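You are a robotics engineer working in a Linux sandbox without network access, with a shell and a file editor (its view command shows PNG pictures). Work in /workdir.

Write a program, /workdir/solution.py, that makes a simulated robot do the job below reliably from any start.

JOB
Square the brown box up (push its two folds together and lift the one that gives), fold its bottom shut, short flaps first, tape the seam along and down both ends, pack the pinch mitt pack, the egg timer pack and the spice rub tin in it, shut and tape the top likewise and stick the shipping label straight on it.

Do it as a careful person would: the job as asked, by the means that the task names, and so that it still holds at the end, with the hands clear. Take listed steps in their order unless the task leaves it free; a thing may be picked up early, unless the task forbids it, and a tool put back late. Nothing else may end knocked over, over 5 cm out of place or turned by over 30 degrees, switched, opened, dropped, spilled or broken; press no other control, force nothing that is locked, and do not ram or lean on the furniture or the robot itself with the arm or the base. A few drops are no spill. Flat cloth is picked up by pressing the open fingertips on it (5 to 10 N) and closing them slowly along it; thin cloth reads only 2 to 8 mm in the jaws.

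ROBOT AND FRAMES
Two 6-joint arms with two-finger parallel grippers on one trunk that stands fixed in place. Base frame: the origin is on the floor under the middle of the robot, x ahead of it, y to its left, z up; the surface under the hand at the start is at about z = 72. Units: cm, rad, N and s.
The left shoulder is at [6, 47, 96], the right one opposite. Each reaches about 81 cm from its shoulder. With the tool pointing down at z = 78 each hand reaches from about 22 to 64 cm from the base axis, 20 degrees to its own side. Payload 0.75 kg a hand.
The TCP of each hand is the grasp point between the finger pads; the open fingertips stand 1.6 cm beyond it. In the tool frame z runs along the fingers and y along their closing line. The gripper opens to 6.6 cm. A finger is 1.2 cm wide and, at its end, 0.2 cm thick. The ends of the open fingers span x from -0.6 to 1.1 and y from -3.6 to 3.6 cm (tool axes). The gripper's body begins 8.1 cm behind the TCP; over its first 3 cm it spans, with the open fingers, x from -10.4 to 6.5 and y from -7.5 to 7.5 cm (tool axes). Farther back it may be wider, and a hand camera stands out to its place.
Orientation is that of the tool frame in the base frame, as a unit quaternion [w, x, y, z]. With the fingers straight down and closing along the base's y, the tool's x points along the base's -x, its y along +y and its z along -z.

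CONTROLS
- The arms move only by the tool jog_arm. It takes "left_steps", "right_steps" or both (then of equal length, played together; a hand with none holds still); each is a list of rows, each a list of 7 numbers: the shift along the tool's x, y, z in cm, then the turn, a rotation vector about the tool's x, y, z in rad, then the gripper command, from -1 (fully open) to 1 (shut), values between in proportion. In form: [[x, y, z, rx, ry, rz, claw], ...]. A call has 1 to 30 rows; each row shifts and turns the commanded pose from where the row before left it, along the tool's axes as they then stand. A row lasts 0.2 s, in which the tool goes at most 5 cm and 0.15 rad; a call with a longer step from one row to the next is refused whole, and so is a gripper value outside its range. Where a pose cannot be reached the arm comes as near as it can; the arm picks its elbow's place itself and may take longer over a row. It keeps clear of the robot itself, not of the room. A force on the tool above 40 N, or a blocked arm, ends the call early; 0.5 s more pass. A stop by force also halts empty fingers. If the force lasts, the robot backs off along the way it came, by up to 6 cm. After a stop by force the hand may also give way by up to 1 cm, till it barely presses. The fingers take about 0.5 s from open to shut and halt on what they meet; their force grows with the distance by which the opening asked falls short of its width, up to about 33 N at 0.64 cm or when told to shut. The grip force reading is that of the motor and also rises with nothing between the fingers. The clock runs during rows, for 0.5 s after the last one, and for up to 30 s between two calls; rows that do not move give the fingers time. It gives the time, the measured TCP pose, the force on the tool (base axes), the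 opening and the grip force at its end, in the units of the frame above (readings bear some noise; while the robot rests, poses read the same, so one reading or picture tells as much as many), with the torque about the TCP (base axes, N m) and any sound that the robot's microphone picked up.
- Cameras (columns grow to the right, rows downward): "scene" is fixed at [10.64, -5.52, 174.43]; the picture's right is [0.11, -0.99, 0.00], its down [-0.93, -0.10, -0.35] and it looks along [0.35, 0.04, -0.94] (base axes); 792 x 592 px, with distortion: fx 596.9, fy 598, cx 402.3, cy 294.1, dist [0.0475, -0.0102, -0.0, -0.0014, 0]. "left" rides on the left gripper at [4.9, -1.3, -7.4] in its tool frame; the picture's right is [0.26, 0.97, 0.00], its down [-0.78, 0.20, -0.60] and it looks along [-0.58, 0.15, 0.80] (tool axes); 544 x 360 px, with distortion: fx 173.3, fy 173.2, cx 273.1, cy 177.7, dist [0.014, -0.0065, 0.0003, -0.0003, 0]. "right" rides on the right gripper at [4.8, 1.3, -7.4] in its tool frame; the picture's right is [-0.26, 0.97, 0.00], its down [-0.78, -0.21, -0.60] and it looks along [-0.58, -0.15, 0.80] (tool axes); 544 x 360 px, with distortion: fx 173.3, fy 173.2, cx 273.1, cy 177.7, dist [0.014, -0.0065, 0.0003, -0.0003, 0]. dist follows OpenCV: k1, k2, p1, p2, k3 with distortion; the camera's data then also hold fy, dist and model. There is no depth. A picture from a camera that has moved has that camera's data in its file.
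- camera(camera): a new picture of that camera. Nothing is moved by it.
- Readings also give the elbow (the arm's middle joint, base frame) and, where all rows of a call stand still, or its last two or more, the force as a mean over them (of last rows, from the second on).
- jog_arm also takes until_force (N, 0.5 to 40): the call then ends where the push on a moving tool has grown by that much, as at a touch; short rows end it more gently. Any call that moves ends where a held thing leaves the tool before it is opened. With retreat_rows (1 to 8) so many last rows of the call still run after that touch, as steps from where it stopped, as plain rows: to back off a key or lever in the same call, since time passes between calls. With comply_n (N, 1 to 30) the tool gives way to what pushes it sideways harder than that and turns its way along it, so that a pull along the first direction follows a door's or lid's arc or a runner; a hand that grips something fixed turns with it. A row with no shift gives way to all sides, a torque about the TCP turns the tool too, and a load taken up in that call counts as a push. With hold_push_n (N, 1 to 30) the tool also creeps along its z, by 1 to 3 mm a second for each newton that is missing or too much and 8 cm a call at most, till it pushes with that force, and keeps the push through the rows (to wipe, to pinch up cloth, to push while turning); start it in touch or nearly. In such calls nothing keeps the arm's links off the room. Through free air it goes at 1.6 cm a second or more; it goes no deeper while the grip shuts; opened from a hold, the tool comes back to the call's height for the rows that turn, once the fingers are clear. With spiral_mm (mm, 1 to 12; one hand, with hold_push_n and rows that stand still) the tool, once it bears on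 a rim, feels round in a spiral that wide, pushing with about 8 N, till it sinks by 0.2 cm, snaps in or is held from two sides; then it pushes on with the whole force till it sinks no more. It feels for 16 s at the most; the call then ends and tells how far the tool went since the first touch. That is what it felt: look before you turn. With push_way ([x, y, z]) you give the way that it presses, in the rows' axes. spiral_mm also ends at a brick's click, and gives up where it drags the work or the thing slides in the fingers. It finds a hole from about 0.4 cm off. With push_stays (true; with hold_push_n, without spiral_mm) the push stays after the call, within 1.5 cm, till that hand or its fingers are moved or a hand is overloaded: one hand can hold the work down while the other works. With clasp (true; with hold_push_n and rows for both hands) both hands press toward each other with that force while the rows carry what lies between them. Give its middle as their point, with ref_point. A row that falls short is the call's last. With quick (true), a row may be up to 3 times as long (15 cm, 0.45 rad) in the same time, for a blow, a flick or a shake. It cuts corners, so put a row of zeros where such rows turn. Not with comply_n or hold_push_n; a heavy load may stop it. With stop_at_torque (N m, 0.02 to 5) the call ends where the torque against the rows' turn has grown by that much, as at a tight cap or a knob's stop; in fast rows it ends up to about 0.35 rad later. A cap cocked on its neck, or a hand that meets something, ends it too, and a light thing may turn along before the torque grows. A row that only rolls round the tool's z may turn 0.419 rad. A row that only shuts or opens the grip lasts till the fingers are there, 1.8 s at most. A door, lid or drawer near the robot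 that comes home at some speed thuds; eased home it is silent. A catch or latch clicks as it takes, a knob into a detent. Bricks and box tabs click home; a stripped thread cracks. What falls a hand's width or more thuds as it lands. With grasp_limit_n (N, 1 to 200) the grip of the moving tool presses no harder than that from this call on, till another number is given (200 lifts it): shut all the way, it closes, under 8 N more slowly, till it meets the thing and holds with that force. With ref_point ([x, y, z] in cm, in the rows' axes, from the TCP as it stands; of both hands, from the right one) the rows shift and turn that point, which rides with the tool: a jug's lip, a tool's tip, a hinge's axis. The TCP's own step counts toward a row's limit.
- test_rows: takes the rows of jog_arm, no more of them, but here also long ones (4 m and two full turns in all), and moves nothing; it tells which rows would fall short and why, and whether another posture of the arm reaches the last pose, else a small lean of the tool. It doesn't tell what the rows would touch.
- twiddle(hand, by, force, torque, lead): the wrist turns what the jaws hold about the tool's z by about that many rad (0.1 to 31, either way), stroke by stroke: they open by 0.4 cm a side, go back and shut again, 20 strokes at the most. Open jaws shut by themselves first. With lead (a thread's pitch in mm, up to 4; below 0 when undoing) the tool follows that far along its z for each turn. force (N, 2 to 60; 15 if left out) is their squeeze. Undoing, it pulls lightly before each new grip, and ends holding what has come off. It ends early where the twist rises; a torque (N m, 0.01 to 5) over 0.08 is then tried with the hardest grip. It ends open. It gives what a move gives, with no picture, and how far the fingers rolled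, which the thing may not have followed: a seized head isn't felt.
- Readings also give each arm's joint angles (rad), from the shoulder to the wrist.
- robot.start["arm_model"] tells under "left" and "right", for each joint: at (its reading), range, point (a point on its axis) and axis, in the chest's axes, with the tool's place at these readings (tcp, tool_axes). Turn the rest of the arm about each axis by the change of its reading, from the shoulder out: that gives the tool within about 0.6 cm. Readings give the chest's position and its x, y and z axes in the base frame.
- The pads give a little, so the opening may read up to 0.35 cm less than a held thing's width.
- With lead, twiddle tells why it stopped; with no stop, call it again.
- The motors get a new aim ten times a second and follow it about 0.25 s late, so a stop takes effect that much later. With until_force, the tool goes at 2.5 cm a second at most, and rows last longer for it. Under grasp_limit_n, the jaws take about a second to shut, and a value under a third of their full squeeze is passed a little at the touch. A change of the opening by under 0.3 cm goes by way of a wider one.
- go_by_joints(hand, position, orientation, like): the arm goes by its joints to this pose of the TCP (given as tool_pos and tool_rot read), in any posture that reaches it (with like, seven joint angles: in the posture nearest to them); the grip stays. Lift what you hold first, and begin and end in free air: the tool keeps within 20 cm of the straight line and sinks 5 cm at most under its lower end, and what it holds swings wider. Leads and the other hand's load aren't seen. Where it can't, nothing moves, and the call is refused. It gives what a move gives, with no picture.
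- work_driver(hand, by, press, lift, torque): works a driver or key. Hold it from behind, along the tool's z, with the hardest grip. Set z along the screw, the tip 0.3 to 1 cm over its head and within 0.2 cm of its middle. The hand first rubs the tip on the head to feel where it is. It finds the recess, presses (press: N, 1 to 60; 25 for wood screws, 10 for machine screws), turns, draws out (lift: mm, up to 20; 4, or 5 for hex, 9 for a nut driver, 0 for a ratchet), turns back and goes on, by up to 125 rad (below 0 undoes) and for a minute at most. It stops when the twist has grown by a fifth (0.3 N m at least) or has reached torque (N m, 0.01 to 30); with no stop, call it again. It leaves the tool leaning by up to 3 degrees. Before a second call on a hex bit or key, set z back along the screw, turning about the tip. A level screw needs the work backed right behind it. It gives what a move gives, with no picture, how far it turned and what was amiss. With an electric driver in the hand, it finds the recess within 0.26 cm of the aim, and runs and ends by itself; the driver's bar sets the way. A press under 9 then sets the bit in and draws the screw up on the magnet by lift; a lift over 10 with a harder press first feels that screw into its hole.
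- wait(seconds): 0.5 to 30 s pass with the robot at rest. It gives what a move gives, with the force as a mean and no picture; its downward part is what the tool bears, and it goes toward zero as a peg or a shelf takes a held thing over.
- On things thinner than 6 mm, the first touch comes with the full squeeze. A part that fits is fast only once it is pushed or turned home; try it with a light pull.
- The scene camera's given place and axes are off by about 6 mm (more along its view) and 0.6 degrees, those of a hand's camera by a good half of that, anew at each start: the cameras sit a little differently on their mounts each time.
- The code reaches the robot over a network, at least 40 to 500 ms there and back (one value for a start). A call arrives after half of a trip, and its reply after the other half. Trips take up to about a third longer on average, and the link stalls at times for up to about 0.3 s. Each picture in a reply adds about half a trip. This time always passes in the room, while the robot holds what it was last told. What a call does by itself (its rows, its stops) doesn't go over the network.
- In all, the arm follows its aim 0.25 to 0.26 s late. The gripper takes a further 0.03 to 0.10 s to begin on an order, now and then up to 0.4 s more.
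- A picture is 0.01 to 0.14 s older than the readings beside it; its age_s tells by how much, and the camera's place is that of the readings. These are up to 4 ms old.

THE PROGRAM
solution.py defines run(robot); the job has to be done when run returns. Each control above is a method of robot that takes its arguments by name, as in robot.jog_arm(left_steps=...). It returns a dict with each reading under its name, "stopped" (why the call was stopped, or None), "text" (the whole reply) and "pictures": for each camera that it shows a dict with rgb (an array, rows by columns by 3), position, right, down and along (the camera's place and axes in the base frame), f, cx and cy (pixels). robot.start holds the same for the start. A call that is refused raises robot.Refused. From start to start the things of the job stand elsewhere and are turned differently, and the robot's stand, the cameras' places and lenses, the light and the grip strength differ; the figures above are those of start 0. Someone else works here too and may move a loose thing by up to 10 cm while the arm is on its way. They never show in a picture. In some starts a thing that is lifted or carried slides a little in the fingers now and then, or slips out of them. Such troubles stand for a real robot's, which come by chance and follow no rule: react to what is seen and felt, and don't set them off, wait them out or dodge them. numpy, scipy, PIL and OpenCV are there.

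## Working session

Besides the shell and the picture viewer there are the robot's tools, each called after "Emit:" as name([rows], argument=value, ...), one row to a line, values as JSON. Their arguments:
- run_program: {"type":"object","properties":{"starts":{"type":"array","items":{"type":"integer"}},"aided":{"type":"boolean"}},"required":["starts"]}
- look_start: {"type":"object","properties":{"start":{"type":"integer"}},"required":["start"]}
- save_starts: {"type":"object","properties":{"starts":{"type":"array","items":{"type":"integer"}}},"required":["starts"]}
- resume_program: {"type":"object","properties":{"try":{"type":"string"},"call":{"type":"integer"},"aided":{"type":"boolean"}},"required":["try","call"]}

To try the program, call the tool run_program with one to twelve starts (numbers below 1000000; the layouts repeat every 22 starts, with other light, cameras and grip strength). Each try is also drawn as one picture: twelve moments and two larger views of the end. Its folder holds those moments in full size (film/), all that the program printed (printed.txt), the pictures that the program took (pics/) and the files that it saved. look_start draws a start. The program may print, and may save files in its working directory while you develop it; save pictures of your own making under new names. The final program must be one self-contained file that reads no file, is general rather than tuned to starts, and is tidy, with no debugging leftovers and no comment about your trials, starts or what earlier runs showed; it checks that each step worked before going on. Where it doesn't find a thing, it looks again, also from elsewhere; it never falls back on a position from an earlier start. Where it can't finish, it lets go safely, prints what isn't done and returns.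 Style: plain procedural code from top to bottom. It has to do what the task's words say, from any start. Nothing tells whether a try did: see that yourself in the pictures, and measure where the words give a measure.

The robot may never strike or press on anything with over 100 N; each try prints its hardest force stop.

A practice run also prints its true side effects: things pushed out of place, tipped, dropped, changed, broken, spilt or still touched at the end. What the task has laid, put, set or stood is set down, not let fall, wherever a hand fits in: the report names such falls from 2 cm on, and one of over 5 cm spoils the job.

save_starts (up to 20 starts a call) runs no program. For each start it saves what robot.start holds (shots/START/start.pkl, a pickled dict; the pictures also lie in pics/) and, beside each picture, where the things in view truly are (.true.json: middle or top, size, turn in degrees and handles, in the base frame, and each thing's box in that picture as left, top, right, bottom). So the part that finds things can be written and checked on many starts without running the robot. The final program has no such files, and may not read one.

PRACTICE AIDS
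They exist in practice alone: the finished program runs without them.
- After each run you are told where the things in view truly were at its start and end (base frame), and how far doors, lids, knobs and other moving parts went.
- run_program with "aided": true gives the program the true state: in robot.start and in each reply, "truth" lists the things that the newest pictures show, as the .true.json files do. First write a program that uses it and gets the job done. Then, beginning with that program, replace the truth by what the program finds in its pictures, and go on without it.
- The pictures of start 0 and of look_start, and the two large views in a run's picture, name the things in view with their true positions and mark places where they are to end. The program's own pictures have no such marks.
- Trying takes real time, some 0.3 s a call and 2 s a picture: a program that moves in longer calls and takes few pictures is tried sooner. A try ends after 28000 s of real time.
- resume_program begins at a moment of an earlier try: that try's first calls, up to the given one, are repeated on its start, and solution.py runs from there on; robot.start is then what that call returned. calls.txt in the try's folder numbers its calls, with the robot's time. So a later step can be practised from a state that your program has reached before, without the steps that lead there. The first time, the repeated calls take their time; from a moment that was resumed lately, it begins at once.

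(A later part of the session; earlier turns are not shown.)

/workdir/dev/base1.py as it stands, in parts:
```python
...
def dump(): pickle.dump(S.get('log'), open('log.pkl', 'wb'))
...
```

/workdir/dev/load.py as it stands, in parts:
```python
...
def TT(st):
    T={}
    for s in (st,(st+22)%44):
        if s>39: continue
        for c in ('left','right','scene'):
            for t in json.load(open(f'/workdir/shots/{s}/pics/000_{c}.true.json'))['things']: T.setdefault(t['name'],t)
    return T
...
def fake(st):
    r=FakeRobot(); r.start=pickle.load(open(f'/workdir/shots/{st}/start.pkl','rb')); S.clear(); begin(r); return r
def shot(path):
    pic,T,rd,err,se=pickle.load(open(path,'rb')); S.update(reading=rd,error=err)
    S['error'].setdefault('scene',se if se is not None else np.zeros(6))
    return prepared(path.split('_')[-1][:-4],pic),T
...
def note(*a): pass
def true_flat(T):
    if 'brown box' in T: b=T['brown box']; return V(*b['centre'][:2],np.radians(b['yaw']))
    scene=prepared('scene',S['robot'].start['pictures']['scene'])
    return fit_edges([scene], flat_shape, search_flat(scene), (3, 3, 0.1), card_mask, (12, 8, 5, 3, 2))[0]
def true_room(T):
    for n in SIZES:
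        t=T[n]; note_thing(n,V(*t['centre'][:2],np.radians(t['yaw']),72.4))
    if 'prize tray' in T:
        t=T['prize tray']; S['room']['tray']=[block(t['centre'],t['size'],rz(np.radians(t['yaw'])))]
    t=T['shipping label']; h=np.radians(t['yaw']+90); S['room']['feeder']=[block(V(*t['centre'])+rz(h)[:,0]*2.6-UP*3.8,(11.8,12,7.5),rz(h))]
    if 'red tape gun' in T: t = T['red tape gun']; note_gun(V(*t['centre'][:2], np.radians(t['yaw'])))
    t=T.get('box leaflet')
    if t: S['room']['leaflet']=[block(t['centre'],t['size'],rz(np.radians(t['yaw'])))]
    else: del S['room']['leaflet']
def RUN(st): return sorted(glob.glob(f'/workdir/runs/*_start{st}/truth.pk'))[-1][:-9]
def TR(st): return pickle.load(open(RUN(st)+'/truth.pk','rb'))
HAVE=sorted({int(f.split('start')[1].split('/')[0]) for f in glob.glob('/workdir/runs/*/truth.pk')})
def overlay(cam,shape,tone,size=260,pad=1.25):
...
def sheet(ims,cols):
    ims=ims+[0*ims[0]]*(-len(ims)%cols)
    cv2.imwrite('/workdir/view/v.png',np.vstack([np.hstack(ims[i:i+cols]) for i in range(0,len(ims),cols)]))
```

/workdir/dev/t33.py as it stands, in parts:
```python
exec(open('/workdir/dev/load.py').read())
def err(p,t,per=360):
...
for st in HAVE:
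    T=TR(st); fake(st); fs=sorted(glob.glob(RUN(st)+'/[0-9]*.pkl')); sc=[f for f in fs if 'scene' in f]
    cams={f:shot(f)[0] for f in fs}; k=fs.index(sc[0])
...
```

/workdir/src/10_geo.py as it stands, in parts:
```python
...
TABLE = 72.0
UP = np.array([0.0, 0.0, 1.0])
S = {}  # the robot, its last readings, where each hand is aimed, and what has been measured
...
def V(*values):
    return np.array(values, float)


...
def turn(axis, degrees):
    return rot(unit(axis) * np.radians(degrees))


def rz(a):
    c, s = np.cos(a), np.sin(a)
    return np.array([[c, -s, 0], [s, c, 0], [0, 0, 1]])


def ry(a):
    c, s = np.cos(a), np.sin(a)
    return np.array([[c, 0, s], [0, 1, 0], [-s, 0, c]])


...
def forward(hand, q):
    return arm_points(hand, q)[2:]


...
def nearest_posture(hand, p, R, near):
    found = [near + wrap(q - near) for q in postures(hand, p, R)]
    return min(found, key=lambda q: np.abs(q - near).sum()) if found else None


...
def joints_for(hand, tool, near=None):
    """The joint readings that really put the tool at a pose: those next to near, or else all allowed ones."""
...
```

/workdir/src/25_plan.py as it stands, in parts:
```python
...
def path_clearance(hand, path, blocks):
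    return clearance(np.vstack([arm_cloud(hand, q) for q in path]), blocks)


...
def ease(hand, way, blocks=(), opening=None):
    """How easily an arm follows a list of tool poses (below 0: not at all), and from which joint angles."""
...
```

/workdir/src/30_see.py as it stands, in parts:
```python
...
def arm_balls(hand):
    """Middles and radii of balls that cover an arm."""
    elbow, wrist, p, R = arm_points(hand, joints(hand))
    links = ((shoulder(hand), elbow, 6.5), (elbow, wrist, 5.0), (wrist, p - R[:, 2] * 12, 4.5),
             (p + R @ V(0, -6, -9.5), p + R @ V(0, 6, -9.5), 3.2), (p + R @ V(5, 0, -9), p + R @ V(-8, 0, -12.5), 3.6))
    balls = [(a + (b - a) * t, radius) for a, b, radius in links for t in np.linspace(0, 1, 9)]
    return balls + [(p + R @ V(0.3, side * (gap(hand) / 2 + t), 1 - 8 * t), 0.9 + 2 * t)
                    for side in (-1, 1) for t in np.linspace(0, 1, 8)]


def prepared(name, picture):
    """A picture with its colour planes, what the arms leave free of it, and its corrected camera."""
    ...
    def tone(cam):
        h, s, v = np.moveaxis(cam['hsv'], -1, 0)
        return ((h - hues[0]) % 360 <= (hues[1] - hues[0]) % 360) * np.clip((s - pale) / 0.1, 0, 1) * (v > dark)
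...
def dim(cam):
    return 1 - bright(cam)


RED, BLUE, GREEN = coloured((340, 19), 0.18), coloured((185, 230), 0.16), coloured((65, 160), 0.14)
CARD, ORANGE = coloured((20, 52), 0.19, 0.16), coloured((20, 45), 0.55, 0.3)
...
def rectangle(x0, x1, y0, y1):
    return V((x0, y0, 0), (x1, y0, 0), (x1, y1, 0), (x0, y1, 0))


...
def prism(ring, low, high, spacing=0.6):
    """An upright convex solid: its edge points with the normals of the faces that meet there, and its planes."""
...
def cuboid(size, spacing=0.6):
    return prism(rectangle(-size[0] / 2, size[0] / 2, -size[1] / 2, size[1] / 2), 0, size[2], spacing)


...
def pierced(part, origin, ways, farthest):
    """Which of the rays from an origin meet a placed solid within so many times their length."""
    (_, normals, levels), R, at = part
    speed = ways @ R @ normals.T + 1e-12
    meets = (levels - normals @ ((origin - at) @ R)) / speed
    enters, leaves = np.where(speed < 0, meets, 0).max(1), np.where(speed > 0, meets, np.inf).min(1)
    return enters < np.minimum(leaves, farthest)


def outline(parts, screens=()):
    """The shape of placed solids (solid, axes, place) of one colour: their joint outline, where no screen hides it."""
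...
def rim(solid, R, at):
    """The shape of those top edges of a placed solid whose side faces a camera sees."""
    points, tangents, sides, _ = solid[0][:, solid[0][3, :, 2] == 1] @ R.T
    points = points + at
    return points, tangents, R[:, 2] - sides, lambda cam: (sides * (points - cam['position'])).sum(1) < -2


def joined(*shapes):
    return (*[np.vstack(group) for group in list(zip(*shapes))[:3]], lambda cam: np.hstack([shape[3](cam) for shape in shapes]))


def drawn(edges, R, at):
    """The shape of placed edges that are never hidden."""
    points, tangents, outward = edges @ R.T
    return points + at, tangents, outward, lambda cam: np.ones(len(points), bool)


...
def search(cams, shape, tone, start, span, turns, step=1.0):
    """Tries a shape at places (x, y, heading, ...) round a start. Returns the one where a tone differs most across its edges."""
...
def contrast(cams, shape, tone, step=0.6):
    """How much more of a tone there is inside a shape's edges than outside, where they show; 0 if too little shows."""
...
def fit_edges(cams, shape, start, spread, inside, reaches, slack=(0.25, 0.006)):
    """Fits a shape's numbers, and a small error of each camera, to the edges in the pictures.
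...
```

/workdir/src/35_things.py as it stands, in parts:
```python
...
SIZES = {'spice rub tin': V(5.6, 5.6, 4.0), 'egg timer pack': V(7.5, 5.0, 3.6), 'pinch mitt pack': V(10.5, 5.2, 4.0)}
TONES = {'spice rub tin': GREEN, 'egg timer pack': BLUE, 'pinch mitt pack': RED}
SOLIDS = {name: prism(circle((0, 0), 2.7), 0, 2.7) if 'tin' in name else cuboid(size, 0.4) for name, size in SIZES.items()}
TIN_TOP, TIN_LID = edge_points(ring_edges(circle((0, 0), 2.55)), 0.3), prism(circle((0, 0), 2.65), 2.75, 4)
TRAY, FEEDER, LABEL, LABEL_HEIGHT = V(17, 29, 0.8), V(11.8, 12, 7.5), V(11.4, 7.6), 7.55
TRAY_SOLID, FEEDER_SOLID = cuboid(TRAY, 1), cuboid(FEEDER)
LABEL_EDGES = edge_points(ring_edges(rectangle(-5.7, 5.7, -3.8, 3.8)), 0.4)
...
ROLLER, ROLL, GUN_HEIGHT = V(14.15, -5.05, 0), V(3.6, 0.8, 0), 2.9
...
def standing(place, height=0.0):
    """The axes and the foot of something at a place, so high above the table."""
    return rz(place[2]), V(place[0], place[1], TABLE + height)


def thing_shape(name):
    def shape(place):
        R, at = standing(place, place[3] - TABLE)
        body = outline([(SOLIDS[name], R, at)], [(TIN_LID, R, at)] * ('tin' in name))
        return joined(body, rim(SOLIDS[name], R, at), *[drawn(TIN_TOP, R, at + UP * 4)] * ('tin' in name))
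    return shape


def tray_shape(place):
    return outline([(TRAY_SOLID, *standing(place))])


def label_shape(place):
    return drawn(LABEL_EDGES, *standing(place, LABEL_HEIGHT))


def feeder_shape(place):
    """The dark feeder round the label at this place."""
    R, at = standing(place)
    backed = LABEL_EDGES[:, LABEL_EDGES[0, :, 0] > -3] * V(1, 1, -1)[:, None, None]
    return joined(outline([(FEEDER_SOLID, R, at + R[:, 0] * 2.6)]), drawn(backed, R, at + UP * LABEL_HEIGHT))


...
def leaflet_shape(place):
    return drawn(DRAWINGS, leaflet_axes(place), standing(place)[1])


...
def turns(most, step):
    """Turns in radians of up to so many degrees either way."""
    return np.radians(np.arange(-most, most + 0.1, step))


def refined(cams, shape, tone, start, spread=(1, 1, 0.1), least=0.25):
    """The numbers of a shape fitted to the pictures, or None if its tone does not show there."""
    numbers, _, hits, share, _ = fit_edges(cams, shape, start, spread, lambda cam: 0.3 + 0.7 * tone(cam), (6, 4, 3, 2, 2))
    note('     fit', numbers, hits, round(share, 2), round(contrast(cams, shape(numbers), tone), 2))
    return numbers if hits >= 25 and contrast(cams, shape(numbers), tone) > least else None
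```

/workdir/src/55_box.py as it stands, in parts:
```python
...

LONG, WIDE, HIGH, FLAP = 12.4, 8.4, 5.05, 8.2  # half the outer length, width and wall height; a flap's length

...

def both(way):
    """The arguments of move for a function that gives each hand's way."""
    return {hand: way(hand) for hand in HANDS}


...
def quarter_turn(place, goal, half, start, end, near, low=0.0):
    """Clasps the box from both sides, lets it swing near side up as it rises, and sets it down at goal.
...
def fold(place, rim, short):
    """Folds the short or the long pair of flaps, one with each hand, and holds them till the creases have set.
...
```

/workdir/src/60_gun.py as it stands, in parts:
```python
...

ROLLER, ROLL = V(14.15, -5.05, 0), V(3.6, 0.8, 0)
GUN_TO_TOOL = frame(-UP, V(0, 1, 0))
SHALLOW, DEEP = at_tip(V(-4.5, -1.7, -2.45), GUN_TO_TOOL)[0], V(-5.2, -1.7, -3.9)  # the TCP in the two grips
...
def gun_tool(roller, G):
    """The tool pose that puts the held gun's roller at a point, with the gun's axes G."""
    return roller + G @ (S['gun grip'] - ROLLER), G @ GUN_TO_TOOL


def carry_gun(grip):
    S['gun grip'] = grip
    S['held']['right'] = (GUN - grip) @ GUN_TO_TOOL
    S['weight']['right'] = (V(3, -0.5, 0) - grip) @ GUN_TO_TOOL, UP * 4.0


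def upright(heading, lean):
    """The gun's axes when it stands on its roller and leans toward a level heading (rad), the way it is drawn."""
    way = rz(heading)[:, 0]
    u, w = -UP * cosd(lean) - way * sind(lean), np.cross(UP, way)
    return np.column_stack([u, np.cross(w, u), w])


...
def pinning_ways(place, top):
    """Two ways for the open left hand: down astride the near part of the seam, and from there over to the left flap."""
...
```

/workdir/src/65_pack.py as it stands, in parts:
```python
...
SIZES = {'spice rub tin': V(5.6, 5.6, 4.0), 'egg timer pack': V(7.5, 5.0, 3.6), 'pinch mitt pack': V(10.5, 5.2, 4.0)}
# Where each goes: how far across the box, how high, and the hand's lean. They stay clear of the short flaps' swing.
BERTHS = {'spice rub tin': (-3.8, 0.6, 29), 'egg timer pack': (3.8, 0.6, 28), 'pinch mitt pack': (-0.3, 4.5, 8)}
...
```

View /workdir/view/v.png

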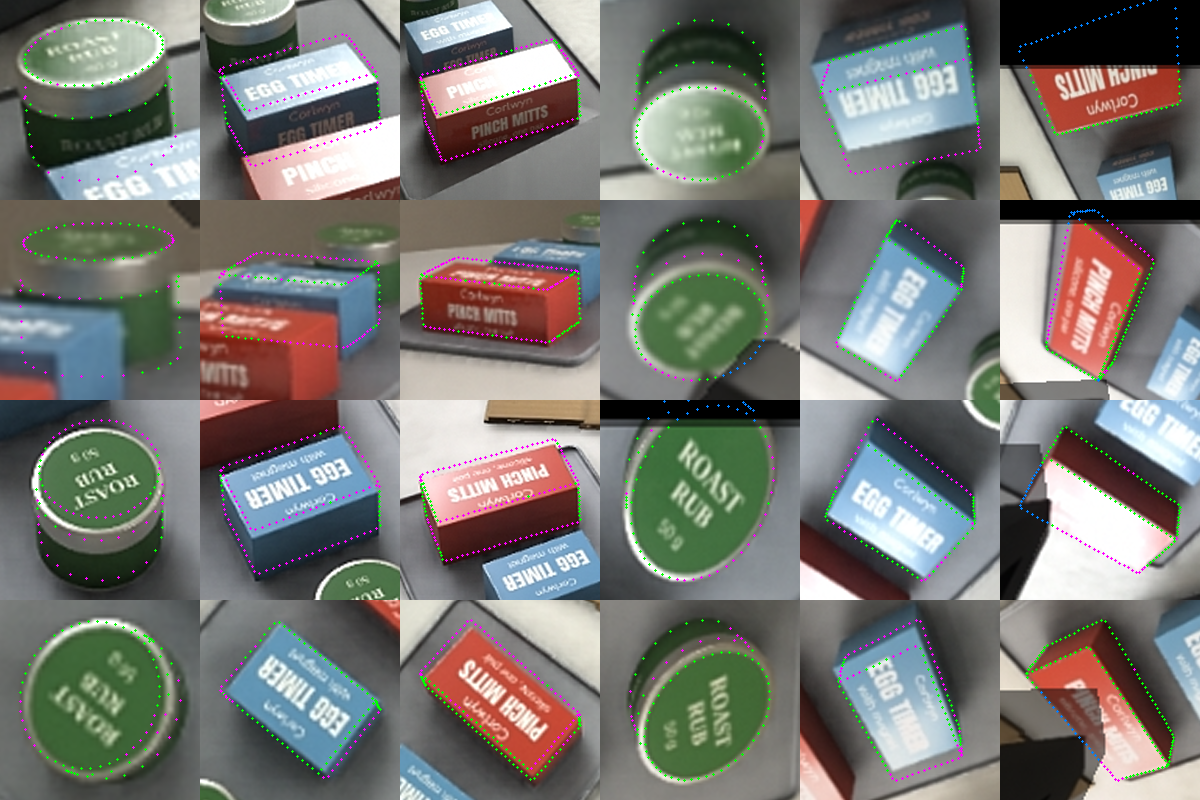

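```bash
cd /workdir && python3 - <<'E'
s=open('src/35_things.py').read()
a=s.index('def thing_shape'); b=s.index('def tray_shape')
s=s[:a]+'''def thing_shape(name, creases=True):
    def shape(place):
        R, at = standing(place, place[3] - TABLE)
        tin = 'tin' in name
        return joined(outline([(SOLIDS[name], R, at)], [(TIN_LID, R, at)] * tin),
                      *[rim(SOLIDS[name], R, at)] * creases, *[drawn(TIN_TOP, R, at + UP * 4)] * tin)
    return shape


'''+s[b:]
a=s.index('def refined')
s=s[:a]+'''def refined(cams, shape, tone, start, spread=(1, 1, 0.1), around=0.0):
    """A shape's numbers fitted to the edges in the pictures: the best of fits from a start and from places around it."""
    starts = [start] + [start + np.eye(len(start))[i] * by for i in (0, 1) for by in (-around, around) if around]
    fits = [fit_edges(cams, shape, one, spread, lambda cam: 0.3 + 0.7 * tone(cam), (6, 4, 3, 2, 2)) for one in starts]
    numbers, _, hits, share, _ = max(fits, key=lambda fit: fit[2])
    note('     fit', numbers, hits, round(share, 2), round(contrast(cams, shape(numbers), tone), 2))
    return numbers


def find_thing(cams, name, near, span):
    plain, round_ = thing_shape(name, False), 'tin' in name
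    place = search(cams, plain, TONES[name], near, span, turns(0 if round_ else 80, 20), 1.4)
    place = search(cams, plain, TONES[name], place, 2, turns(0 if round_ else 15, 5), 0.5)
    place = refined(cams, thing_shape(name), TONES[name], place, (1, 1, 0.1, 0.05), 0.8)
    return place if contrast(cams, plain(place), TONES[name]) > 0.25 else None
'''
open('src/35_things.py','w').write(s)
E
cat > dev/t35.py <<'E'
exec(open('/workdir/dev/load.py').read())
def err(p,t,per=360):
    if p is None: return '   NONE        '
    d=p[:2]-t[:2]; a=(np.degrees(p[2]-t[2])+per/2)%per-per/2
    return '%5.1f %5.1f %3.0f'%(d[0],d[1],a)
for st in HAVE:
    T=TR(st); fake(st); fs=sorted(glob.glob(RUN(st)+'/[0-9]*.pkl')); sc=[f for f in fs if 'scene' in f]
    k=fs.index(sc[0]); left=[shot(f)[0] for f in fs[k:] if 'left' in f]; scene=[shot(f)[0] for f in sc]
    tp=lambda n,o=0: V(*T[n]['centre'][:2],np.radians(T[n]['yaw']+o))
    t0=time.time(); out=[]
    for cs in (scene+left[:1],left[:1],left[1:2]):
        out.append(' '.join(err(find_thing(cs,n,V(42,20,0,72.4),(22,26)),tp(n),1 if 'tin' in n else 180) for n in SIZES))
    print('%2d'%st,'|'.join(out),'%.0fs'%(time.time()-t0))
E
python3 dev/t35.py
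```

```text
 0   0.2  -0.4  -0   0.4  -0.2   0   0.4  -0.3   0|  0.3  -0.5   0   0.5  -0.4   1   0.4  -0.4   0|  0.4  -0.4  -0   0.4  -0.3   1   0.4  -0.2   0 3s
 1   0.2  -0.5  -0   0.1  -0.4  -1   0.1  -0.3  -1|  0.1  -0.4  -0   0.0  -0.5  -1  -0.1  -0.4  -1| -0.0  -0.3   0   0.1  -0.1  -1  -0.1  -0.0  -0 2s
 2  -0.3   0.1  -0  -0.4   0.0  -1  -0.5   0.0  -1| -0.3   0.1   0  -0.5  -0.0  -1  -0.6   0.0  -1| -0.4  -0.0  -0  -0.4   0.1  -1  -0.5   0.1  -0 2s
 4   0.3  -0.2  -0   0.2  -0.4   1   0.3  -0.2  -0|  0.4  -0.1  -0   0.2  -0.3   0   0.2  -0.3  -1|  0.1  -0.0  -0   0.1   0.0   0   0.2   0.0   0 2s
 5  -0.4  -0.2   0  -0.3  -0.3  -0  -0.6  -0.2   0| -0.4  -0.2   0  -0.4  -0.4  -0  -0.6  -0.3  -0| -0.4  -0.4  -0  -0.5  -0.1  -1  -0.5  -0.2  -0 2s
 6  -0.1   0.1   0  -0.0   0.1  -1   0.0   0.3  -0| -0.1   0.1   0  -0.0   0.2  -0   0.1   0.1   1|  0.1  -0.1  -0   0.1   0.0  -1   0.1   0.1   0 3s
 7   0.4   0.3  -0   0.6   0.1   0   0.4  -0.1  -1|  0.4   0.5  -0   0.5   0.4   0   0.4   0.2  -1|  0.5   0.6   0   0.4   0.7  -0   0.4   0.6  -1 2s
 8   0.5   0.1  -0   0.6  -0.1  -1   0.4  -0.1  -0|  0.4   0.2  -0   0.6  -0.1  -1   0.1  -0.0  -0|  0.4  -0.0  -0   0.5   0.1  -1   0.3   0.1  -0 2s
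 9  -0.4  -0.4   0  -0.5  -0.7  -1  -0.7  -0.6  -0| -0.5  -0.5  -0  -0.5  -0.7  -1  -0.8  -0.8   0| -0.3  -0.6   0  -0.4  -0.7  -1  -0.5  -0.8   0 2s
10  -0.2  -0.3   0  -0.1  -0.3  -0  -0.1  -0.4  -0| -0.4  -0.2   0  -0.3  -0.3  -0  -0.3  -0.4  -0| -0.3  -0.2   0  -0.2  -0.3  -1  -0.2  -0.3  -1 2s
13  -4.8   2.2   0    NONE           0.2   0.1  -0| -0.4   0.2  -0   0.0   0.1  -0  -0.1   0.3  -1| -0.1   0.4   0  -0.1   0.4  -0  -0.1   0.8  -0 3s
20  -0.1   0.2   0  -0.0  -0.0   0  -0.3   0.1  -1| -0.2   0.2  -0  -0.1   0.0   0  -0.5   0.1  -1|  0.0  -0.1  -0   0.0   0.2  -0  -0.1   0.1  -1 2s
21   0.6  -0.7   0   0.7  -0.7  -0   0.7  -0.7   1|  0.6  -0.7  -0   0.7  -0.7  -1   0.6  -0.6   1|  0.6  -0.6   0   0.6  -0.6   0   0.6  -0.5   1 2s
```

```bash
cd /workdir && cat > dev/t36.py <<'E'
exec(open('/workdir/dev/load.py').read())
ims=[]
for st in (6,20,2,10,7):
    T=TR(st); fake(st); fs=sorted(glob.glob(RUN(st)+'/[0-9]*.pkl')); sc=[f for f in fs if 'scene' in f]
    k=fs.index(sc[0]); left=[shot(f)[0] for f in fs[k:] if 'left' in f]; scene=[shot(f)[0] for f in sc]
    p=V(*T['shipping label']['centre'][:2],np.radians(T['shipping label']['yaw']+90))
    for cam in scene[0],left[2]:
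        q=refined([cam],label_shape,bright,p,around=0.8); print(st,(q-p).round(2))
        ims.append(overlay(cam,joined(feeder_shape(q),label_shape(q)),lambda c:.3+.7*dim(c),330))
sheet(ims[::2]+ims[1::2],5)
E
python3 dev/t36.py
```

```text
6 [-0.28  0.03  0.01]
6 [-0.23  0.44  0.  ]
20 [-0.1  -0.24  0.  ]
20 [-0.38  0.2  -0.  ]
2 [-0.6  -0.23  0.  ]
2 [-0.62  0.04 -0.  ]
10 [-0.01 -0.45 -0.01]
10 [-0.66 -0.   -0.01]
7 [-0.07  0.   -0.01]
7 [0.18 0.23 0.01]
```

View /workdir/view/v.png

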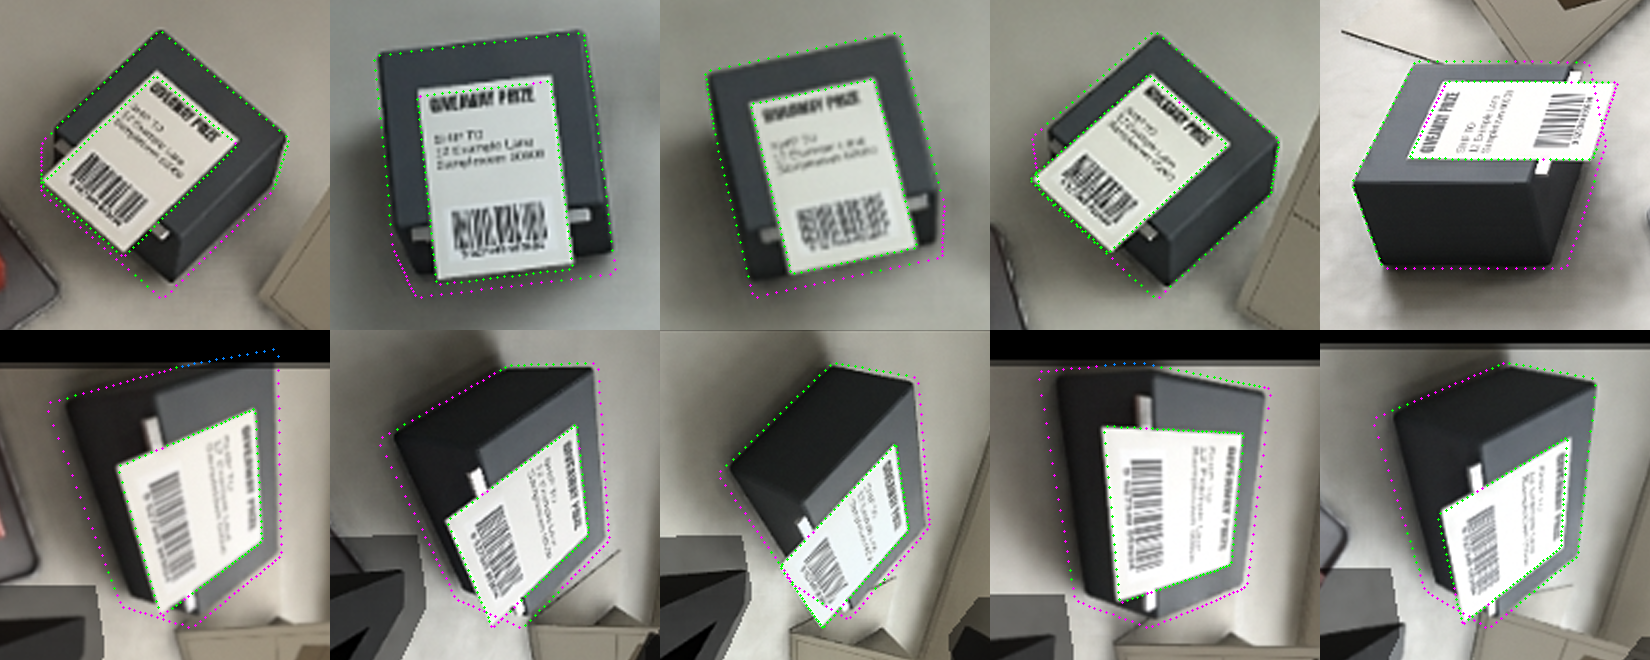

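```bash
cd /workdir && python3 - <<'E'
s=open('src/35_things.py').read()
s=s.replace('''TRAY, FEEDER, LABEL, LABEL_HEIGHT = V(17, 29, 0.8), V(11.8, 12, 7.5), V(11.4, 7.6), 7.55
TRAY_SOLID, FEEDER_SOLID = cuboid(TRAY, 1), cuboid(FEEDER)''','''TRAY, LABEL_HEIGHT = V(17, 29, 0.8), 7.55
TRAY_SOLID, FEEDER_SOLID = cuboid(TRAY, 1), prism(rectangle(-2.3, 8.4, -5.9, 5.9), 0, 7.4)''')
s=s.replace("(FEEDER_SOLID, R, at + R[:, 0] * 2.6)","(FEEDER_SOLID, R, at)").replace("0] > -3]","0] > -2]")
open('src/35_things.py','w').write(s)
s=open('src/30_see.py').read()
s=s.replace('''    speed = ways @ R @ normals.T + 1e-12
    meets = (levels - normals @ ((origin - at) @ R)) / speed''','''    normals = normals @ np.linalg.inv(R)
    speed = ways @ normals.T + 1e-12
    meets = (levels - normals @ (origin - at)) / speed''')
open('src/30_see.py','w').write(s)
E
cat > src/37_boxsee.py <<'E'


# ---------------------------------------------------------------- finding the opened box
# Its numbers: its place, its skew, and how far the two short and the two long flaps of its open end are folded.

LONG, WIDE, HIGH, FLAP = 12.4, 8.4, 5.05, 8.2  # half the outer length, width and wall height; a flap's length
WALLS = prism(V((12, -8.4, 0), (12.4, -8, 0), (12.4, 8, 0), (12, 8.4, 0), (-12, 8.4, 0), (-12.4, 8, 0), (-12.4, -8, 0),
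                (-12, -8.4, 0)), -HIGH, HIGH, 0.9)
SHORT_FLAP, LONG_FLAP = (prism(rectangle(0, 0.4, -half, half), 0, 8.1, 0.9) for half in (7.7, 11.7))
HINGES = ((SHORT_FLAP, np.pi, 12, 4.68), (SHORT_FLAP, 0, 12, 4.68), (LONG_FLAP, np.pi / 2, 8, HIGH), (LONG_FLAP, -np.pi / 2, 8, HIGH))
# How the box is turned, how high its middle is, and how far the flaps of its other end are folded.
STANCES = {'on its side': (turn((1, 0, 0), 90), WIDE, 0), 'upside down': (np.eye(3), HIGH + 8.1, 0),
           'on its end': (turn((0, 1, 0), 90), LONG, 90), 'upright': (np.eye(3), HIGH + 0.4, 90)}


def box_axes(place):
    """The box's middle on the table, its long axis and its cross axis."""
    along = rz(place[2])[:, 0]
    return V(place[0], place[1], TABLE), along, np.cross(UP, along)


def box_parts(numbers, stance):
    """The walls and the flaps as placed solids."""
    turned, height, shut = STANCES[stance]
    skew = V((1, np.sin(numbers[3]), 0), (0, np.cos(numbers[3]), 0), (0, 0, 1))
    R, at = rz(numbers[2]) @ turned @ skew, V(numbers[0], numbers[1], TABLE + height)
    if stance == 'on its side':
        at += R[:, 1] * 8 - UP * 8
    parts = [(WALLS, R, at)]
    for end, angles in ((R, numbers[4:8]), (R * V(1, 1, -1), np.radians([shut] * 4))):
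        for (flap, heading, out, up), angle in zip(HINGES, angles):
            parts.append((flap, end @ rz(heading) @ ry(-angle), at + end @ rz(heading) @ V(out, 0, up)))
    return parts


def box_shape(stance):
    return lambda numbers: outline(box_parts(numbers, stance))
E
python3 - <<'E'
s=open('/workdir/src/55_box.py').read()
a=s.index('LONG, WIDE'); b=s.index('def both')
open('/workdir/src/55_box.py','w').write(s[:a]+s[b:])
s=open('/workdir/src/65_pack.py').read()
a=s.index('SIZES = '); b=s.index('# Where each goes')
open('/workdir/src/65_pack.py','w').write(s[:a]+s[b:])
s=open('/workdir/src/60_gun.py').read()
s=s.replace("ROLLER, ROLL = V(14.15, -5.05, 0), V(3.6, 0.8, 0)\n","")
open('/workdir/src/60_gun.py','w').write(s)
E
cat > dev/t37.py <<'E'
exec(open('/workdir/dev/load.py').read())
def note(*a): print(*a[2:],end=' ')
def tbox(T):
    g=lambda n: V(*T['brown box '+n]['centre']) if 'brown box '+n in T else None
    l,r=g('left wall'),g('right wall')
    if l is None or r is None: return None
    return (l+r)/2,np.degrees(np.arctan2(*(r-l)[1::-1]))
ims=[]
for st,fs,stance,guess,fl in (
 (7,['076_start7/084_scene'],'on its side',(39,-8,-90),(0,0,0,0)),
 (3,['029_start3/096_scene'],'upside down',(39,-12,-85),(0,0,0,0)),
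 (3,['043_start3/118_scene'],'upside down',(39,-12,-85),(90,90,0,0)),
 (3,['043_start3/127_scene'],'upside down',(39,-12,0),(90,90,0,0)),
 (3,['043_start3/150_scene'],'upside down',(39,-12,0),(90,90,50,50)),
 (3,['061_start3/217_scene','061_start3/216_left'],'upside down',(39,-12,0),(90,90,90,90)),
 (3,['062_start3/235_scene'],'on its end',(41,-16,0),(0,0,0,0)),
 (3,['062_start3/235_scene'],'on its end',(41,-16,180),(0,0,0,0)),
 (3,['063_start3/260_scene','063_start3/261_left','063_start3/262_right'],'upright',(39,-18,0),(0,0,0,0)),
 (3,['064_start3/407_scene','064_start3/408_right'],'upright',(39,-14,-90),(90,90,0,0)),
 (3,['064_start3/442_scene'],'upright',(39,-14,0),(90,90,50,50)),
 (3,['068_start3/499_scene','068_start3/500_right'],'upright',(39,-14,0),(90,90,90,90))):
    fake(st); cams=[]
    for f in fs: c,T=shot(f'/workdir/runs/{f}.pkl'); cams.append(c); T0=T if f==fs[0] else T0
    t0=time.time(); x=np.r_[guess[:2],np.radians([guess[2],0,*fl])]; sh=box_shape(stance)
    x=search(cams,sh,CARD,x,10,turns(16,4)); x=refined(cams,sh,CARD,x,(1,1,.1,.06,.1,.1,.1,.1))
    print(fs[0][:14],x[:2],np.degrees(x[2:]).round(0),tbox(T0),'%.1fs'%(time.time()-t0))
    ims+=[overlay(c,sh(x),lambda c:.3+.7*CARD(c),300) for c in cams]
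sheet(ims,6)
E
python3 dev/t37.py | sed 's/array//;s/np.float64//g' | cut -c1-170
```

```text
98 0.88 0.82 076_start7/084 [37.84 -9.36] [-84.  -4.   0.  -5.   1.   0.] None 0.2s
78 0.91 0.96 029_start3/096 [ 37.71 -12.64] [-91.   2.   0.  -0.   1.   0.] (([ 37.5 , -13.15,  85.1 ]), (-90.94305523247102)) 0.1s
164 0.9 0.99 043_start3/118 [ 37.52 -12.41] [-90.   1.  90.  90.  -1.   0.] (([ 37.35, -13.4 ,  85.1 ]), (-89.76518254620636)) 0.1s
139 0.89 0.95 043_start3/127 [ 38.02 -10.93] [-4.  2. 90. 90.  1. -2.] (([ 37.85, -11.6 ,  85.1 ]), (-3.7671239192219543)) 0.1s
118 0.87 0.95 043_start3/150 [ 38.07 -11.14] [-4.  2. 90. 90. 52. 54.] (([ 37.95, -12.05,  85.1 ]), (-4.001826580109814)) 0.1s
235 0.69 0.81 061_start3/217 [ 38.26 -11.14] [-5.  2. 90. 87. 90. 90.] None 0.2s
85 0.65 0.97 062_start3/235 [ 33.16 -14.71] [ 1. -0.  1. -2.  0. -1.] (([ 40.6 , -15.8 ,  84.35]), (90.0)) 0.1s
102 0.84 0.96 062_start3/235 [ 40.85 -15.2 ] [181.  -0.   0.  -0.  -2.   1.] (([ 40.6 , -15.8 ,  84.35]), (90.0)) 0.1s
284 0.79 0.98 063_start3/260 [ 38.13 -19.89] [-2. -1. -1.  2.  2. -1.] (([ 38.1, -20.1,  77.2]), (178.59137126466155)) 0.3s
218 0.85 0.92 064_start3/407 [ 38.44 -13.88] [-86.  -2.  90.  90.   0.  -1.] (([ 38.3 , -14.45,  77.2 ]), (94.23639479905886)) 0.2s
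113 0.79 0.96 064_start3/442 [ 38.64 -11.82] [-1. -1. 90. 90. 48. 49.] (([ 38.85, -11.8 ,  77.2 ]), (179.056944767529)) 0.1s
166 0.76 0.98 068_start3/499 [ 38.79 -11.59] [-1. -2. 90. 87. 89. 86.] (([ 38.85, -11.85,  77.2 ]), (179.29268063145577)) 0.3s
```

View /workdir/view/v.png

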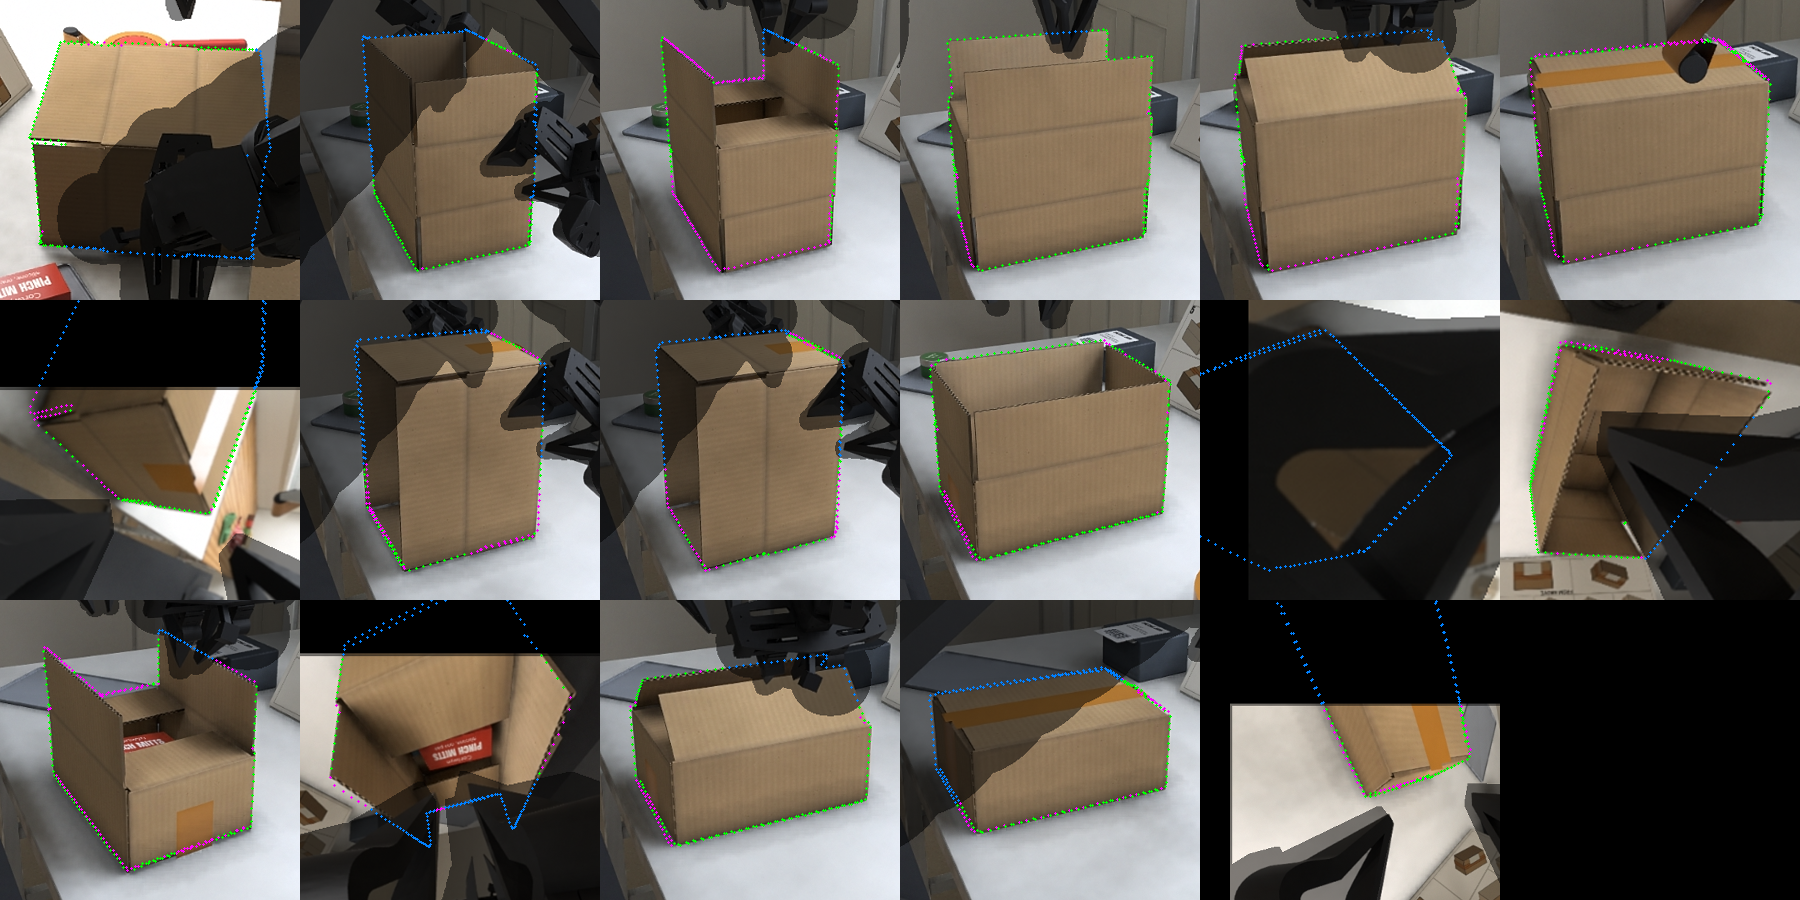

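```bash
cd /workdir && sed -i "s/((shoulder(hand), elbow, 6.5), (elbow, wrist, 5.0), (wrist, p - R\[:, 2\] \* 12, 4.5),/((shoulder(hand), elbow, 4.5), (elbow, wrist, 3.8), (wrist, p - R[:, 2] * 12, 3.8),/" src/30_see.py && sed -i "s/'on its end': (turn((0, 1, 0), 90)/'on its end': (turn((0, 1, 0), -90)/" src/37_boxsee.py && cat > dev/t38.py <<'E'
exec(open('/workdir/dev/load.py').read())
L={}
for st in range(22):
    T=TT(st); 
    if st in HAVE: T={**T,**TR(st)}
    r=fake(st); cams=[prepared(n,r.start['pictures'][n]) for n in ('scene','left','right')]
    tp=lambda n,o=0: V(*T[n]['centre'][:2],np.radians(T[n]['yaw']+o)) if n in T else None
    d={n:np.r_[tp(n),72.4] if n in T else None for n in SIZES}
    d['flat']=true_flat(T) if 'brown box' in T else search(cams[:1],flat_shape,CARD,V(38,-15,-np.pi/2),(16,22),turns(45,3)); d['tray']=tp('prize tray'); d['gun']=tp('red tape gun'); d['label']=tp('shipping label',90)
    if d['gun'] is None: d['gun']=search(cams,gun_shape,RED,V(40,-55,0),(16,20),turns(42,6)); print('gun by sight')
    if d['tray'] is None: d['tray']=d['egg timer pack'][:3]; print('tray by timer')
    if 'box leaflet' in T: t=tp('box leaflet'); t[:2]-=rz(t[2])[:2,1]*9.65
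    else:
        if st in HAVE: cams=[shot(f)[0] for f in glob.glob(RUN(st)+'/*scene.pkl')]
        t=search(cams[:2],leaflet_shape,dim,V(64,-18,-np.pi/2),(16,24),turns(24,4),1.5); t=search(cams[:2],leaflet_shape,dim,t,2,turns(4,1),0.8)
    d['leaflet']=t; L[st]=d
    f=lambda p:'%4.0f %4.0f %4.0f'%(p[0],p[1],np.degrees(p[2])) if p is not None else '      ?       '
    print('%2d'%st,*[k[:4]+f(d[k])+' |' for k in ('flat','tray','gun','label','leaflet')],'%.2f'%contrast(cams[:2],leaflet_shape(t),dim),[n for n in SIZES if d[n] is None])
pickle.dump(L,open('/workdir/dev/layouts.pkl','wb'))
E
python3 dev/t38.py
```

```text
 0 flat  42  -10 -104 | tray  38   20  148 | gun  42  -46  -17 | labe  69   15    4 | leaf  69  -21  -80 | 0.24 []
 1 flat  39  -10  -76 | tray  39   27  -36 | gun  45  -52   19 | labe  63   20   22 | leaf  68  -14  -82 | 0.25 []
 2 flat  42  -13  -94 | tray  39   26  -22 | gun  40  -54   23 | labe  63   15   31 | leaf  63  -18  -89 | 0.08 []
gun by sight
 3 flat  40  -11  -73 | tray  42   22   41 | gun  42  -50    6 | labe  67   18    7 | leaf  72  -15  -83 | 0.26 []
 4 flat  37   -9  -95 | tray  39   24   21 | gun  44  -45    1 | labe  66   20   16 | leaf  66  -18  -79 | 0.11 []
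 5 flat  40   -8  -87 | tray  42   26   36 | gun  41  -44    3 | labe  64   26   17 | leaf  68  -11  -98 | 0.24 []
 6 flat  41   -8  -90 | tray  44   30   81 | gun  43  -45    0 | labe  65   21    0 | leaf  66  -11  -90 | 0.08 []
 7 flat  42   -9  -81 | tray  43   23   38 | gun  43  -44   15 | labe  66   17   12 | leaf  66  -13 -102 | 0.19 []
 8 flat  44   -9  -87 | tray  41   22   23 | gun  43  -46  -18 | labe  67   22  -22 | leaf  59  -12  -87 | 0.07 []
 9 flat  39  -17  -82 | tray  44   15   -4 | gun  44  -53    0 | labe  63   13   18 | leaf  68  -22  -89 | 0.24 []
10 flat  31  -16  -64 | tray  39   18  140 | gun  40  -54   17 | labe  61   16  -12 | leaf  58  -15  -92 | 0.22 []
gun by sight
11 flat  39   -9  -92 | tray  45   18  -91 | gun  45  -45  -18 | labe  65   18    3 | leaf  66  -14  -97 | 0.24 []
gun by sight
12 flat  47   -7  -91 | tray  40   24 -144 | gun  45  -48  -12 | labe  64   13   13 | leaf  67  -22  -95 | 0.25 []
13 flat  44  -12 -112 | tray  42   17  -98 | gun  44  -58    7 | labe  66   12   16 | leaf  65  -21  -81 | 0.08 []
gun by sight
14 flat  36  -19  -66 | tray  38   13  133 | gun  37  -62   12 | labe  65    8  -21 | leaf  62  -32  -79 | 0.18 []
gun by sight
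tray by timer
15 flat  42  -21  -90 | tray  42   20  113 | gun  45  -58    0 | labe  65   11    0 | leaf  68  -23  -89 | 0.24 []
gun by sight
16 flat  38  -18  -86 | tray  42   19  -29 | gun  45  -54   -6 | labe  68   14   12 | leaf  68  -29  -74 | 0.24 []
gun by sight
17 flat  39  -16  -63 | tray  44   11  -91 | gun  41  -51    6 | labe  66   19  -29 | leaf  68  -21  -78 | 0.25 []
gun by sight
18 flat  44   -9  -90 | tray  46   20  174 | gun  44  -44    0 | labe  62   26    5 | leaf  68  -19  -74 | 0.25 []
gun by sight
19 flat  41  -14  -90 | tray  41   23   12 | gun  44  -50    0 | labe  65   16    0 | leaf  67  -16  -89 | 0.25 []
20 flat  28  -31  -68 | tray  34    9   14 | gun  34  -65    7 | labe  54    2   11 | leaf  61  -33  -87 | 0.26 []
21 flat  45  -21 -115 | tray  39   14  156 | gun  41  -59   -3 | labe  64   10   16 | leaf  68  -26  -85 | 0.05 []
```

```bash
cd /workdir && cat > dev/dry.py <<'E'
exec(open('/workdir/dev/load.py').read())
LAY=pickle.load(open('/workdir/dev/layouts.pkl','rb')); SC=[]; H={'n':0}
def show(*a,**k): pass
state=th=checkpoint=show
def note(*a,**k):
    if a and a[0]=='   choose': SC.append((a[1][0],round(float(a[2][0]),2),a[2][1]))
def play(paths,rest=1,**o):
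    for h,p in paths.items(): S['aim'][h]=nearest_posture(h,*forward(h,p[-1]),p[-1])
def run_joints(h,path): S['aim'][h]=path[-1]
def joints(h): return S['aim'][h] if h in S['aim'] else np.delete(S['reading'][h+'_joint angles'],2)
def dry(st=0):
    r=fake(st); r.wait=lambda **k: None; S['room'].pop('leaflet'); del SC[:]
E
cat > dev/t39.py <<'E'
exec(open('/workdir/dev/dry.py').read())
def travel(hand,goal,opening=None,**k):
    S['aim'][hand]=joints_for(hand,goal)[0] if isinstance(goal,tuple) else goal
q=V(0,0,-np.pi/2); r=np.radians
def gunready(): carry_gun(DEEP)
def tp(p,top):
    carry_gun(DEEP); m,al,ac=box_axes(p); pinning_ways(p,top)
    w=[gun_tool(m-al*n+UP*(top+h),upright(p[2]+np.pi,l)) for n,h,l in ((-18,9,5),(-16,-4.5,5),(-13.6,-4.5,5),(-12.3,1.6,12),(-2,1.2,15),(11.5,1.2,30),(13.6,-.5,50),(13.6,-5.5,50),(13.6,-5.5,34),(17,-5,30),(18,5,20))]
    SC.append(('g',round(ease('right',w)[0],2),0)); SC.append(('b',round(min(path_clearance('right',joints_for('right',t)[:1],S['room']['bench']) for t in w),1),0))
steps={'flip1':lambda x,y:quarter_turn(V(x,y+2,r(-88)),V(x,y,r(-88)),LONG,WIDE,HIGH+FLAP,3.3),
 'sh90':lambda x,y:fold(V(x,y,r(-90)),18.3,True),'sh60':lambda x,y:fold(V(x,y,r(-60)),18.3,True),
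 'long':lambda x,y:fold(V(x,y,0),18.3,False),'tape':lambda x,y:tp(V(x,y,0),18.5),
 'flip2':lambda x,y:quarter_turn(V(x,y,0)+q,V(x+2,y,0)+q,WIDE,HIGH+FLAP+.1,LONG,8,1.35),
 'flip3':lambda x,y:quarter_turn(V(x+2,y,0)+q,V(x,y,0)+q,WIDE,LONG,HIGH+.4,3.5),
 'tsh90':lambda x,y:fold(V(x,y,r(-90)),10.5,True),'tsh60':lambda x,y:fold(V(x,y,r(-60)),10.5,True),
 'tlong':lambda x,y:fold(V(x,y,0),10.5,False),'ttape':lambda x,y:tp(V(x,y,0),10.55)}
for n,f in steps.items():
    for x in (36,39):
        o=[]
        for y in (-6,-10,-14,-17,-20,-23):
            dry()
            try: f(x,y)
            except (Trouble,IndexError) as e: SC.append(('!',0,0))
            o.append(' '.join('%s%.1f'%(a,b) for a,b,c in SC).ljust(15))
        print(n.ljust(6),x,'|'.join(o))
E
time python3 dev/t39.py
```

```text
flip1  36 l1.0 r1.0      |l1.0 r1.0      |l0.9 r1.0      |l1.0 r1.0      |l1.0 r1.0      |l1.0 r1.0      
flip1  39 l0.9 r1.0      |l1.0 r1.0      |l0.9 r1.0      |l0.9 r1.0      |l1.0 r1.0      |l0.9 r1.0      
sh90   36 l1.0 r1.0      |l1.0 r1.0      |l1.0 r1.0      |l1.0 r1.0      |l0.0 !0.0      |l0.0 !0.0      
sh90   39 l1.0 r1.0      |l1.0 r1.0      |l1.0 r1.0      |l0.8 r1.0      |l0.0 !0.0      |l0.0 !0.0      
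sh60   36 l0.1 r1.0      |l0.2 r1.0      |l0.3 r1.0      |l0.5 r1.0      |l0.6 r1.0      |l0.0 !0.0      
sh60   39 l0.2 r1.0      |l0.2 r1.0      |l0.3 r1.0      |l0.4 r1.0      |l0.0 !0.0      |l0.0 !0.0      
long   36 l1.0 r1.0      |l1.0 r1.0      |l1.0 r1.0      |l1.0 r1.0      |l1.0 r1.0      |l0.0 !0.0      
long   39 l1.0 r1.0      |l1.0 r1.0      |l1.0 r1.0      |l1.0 r1.0      |l0.4 r1.0      |l0.0 !0.0      
tape   36 l1.0 g0.1 b0.8 |l1.0 g0.3 b0.8 |l1.0 g0.5 b0.8 |l1.0 g0.7 b0.8 |l0.0 !0.0      |l0.0 !0.0      Traceback (most recent call last):
  File "/workdir/dev/t39.py", line 22, in <module>
    try: f(x,y)
         ~^^^^^
  File "/workdir/dev/t39.py", line 12, in <lambda>
    'long':lambda x,y:fold(V(x,y,0),18.3,False),'tape':lambda x,y:tp(V(x,y,0),18.5),
                                                                  ~~^^^^^^^^^^^^^^^
  File "/workdir/dev/t39.py", line 9, in tp
    SC.append(('g',round(ease('right',w)[0],2),0)); SC.append(('b',round(min(path_clearance('right',joints_for('right',t)[:1],S['room']['bench']) for t in w),1),0))
                                                                         ~~~^^^^^^^^^^^^^^^^^^^^^^^^^^^^^^^^^^^^^^^^^^^^^^^^^^^^^^^^^^^^^^^^^^^^^^^^^^^^^^^^^
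  File "/workdir/dev/t39.py", line 9, in <genexpr>
    SC.append(('g',round(ease('right',w)[0],2),0)); SC.append(('b',round(min(path_clearance('right',joints_for('right',t)[:1],S['room']['bench']) for t in w),1),0))
                                                                             ~~~~~~~~~~~~~~^^^^^^^^^^^^^^^^^^^^^^^^^^^^^^^^^^^^^^^^^^^^^^^^^^^^^^
  File "/workdir/src/25_plan.py", line 55, in path_clearance
    return clearance(np.vstack([arm_cloud(hand, q) for q in path]), blocks)
                     ~~~~~~~~~^^^^^^^^^^^^^^^^^^^^^^^^^^^^^^^^^^^^
    return _nx.concatenate(arrs, 0, dtype=dtype, casting=casting)
           ~~~~~~~~~~~~~~~^^^^^^^^^^^^^^^^^^^^^^^^^^^^^^^^^^^^^^^
ValueError: need at least one array to concatenate

real	0m5.480s
user	0m5.551s
sys	0m0.104s
```

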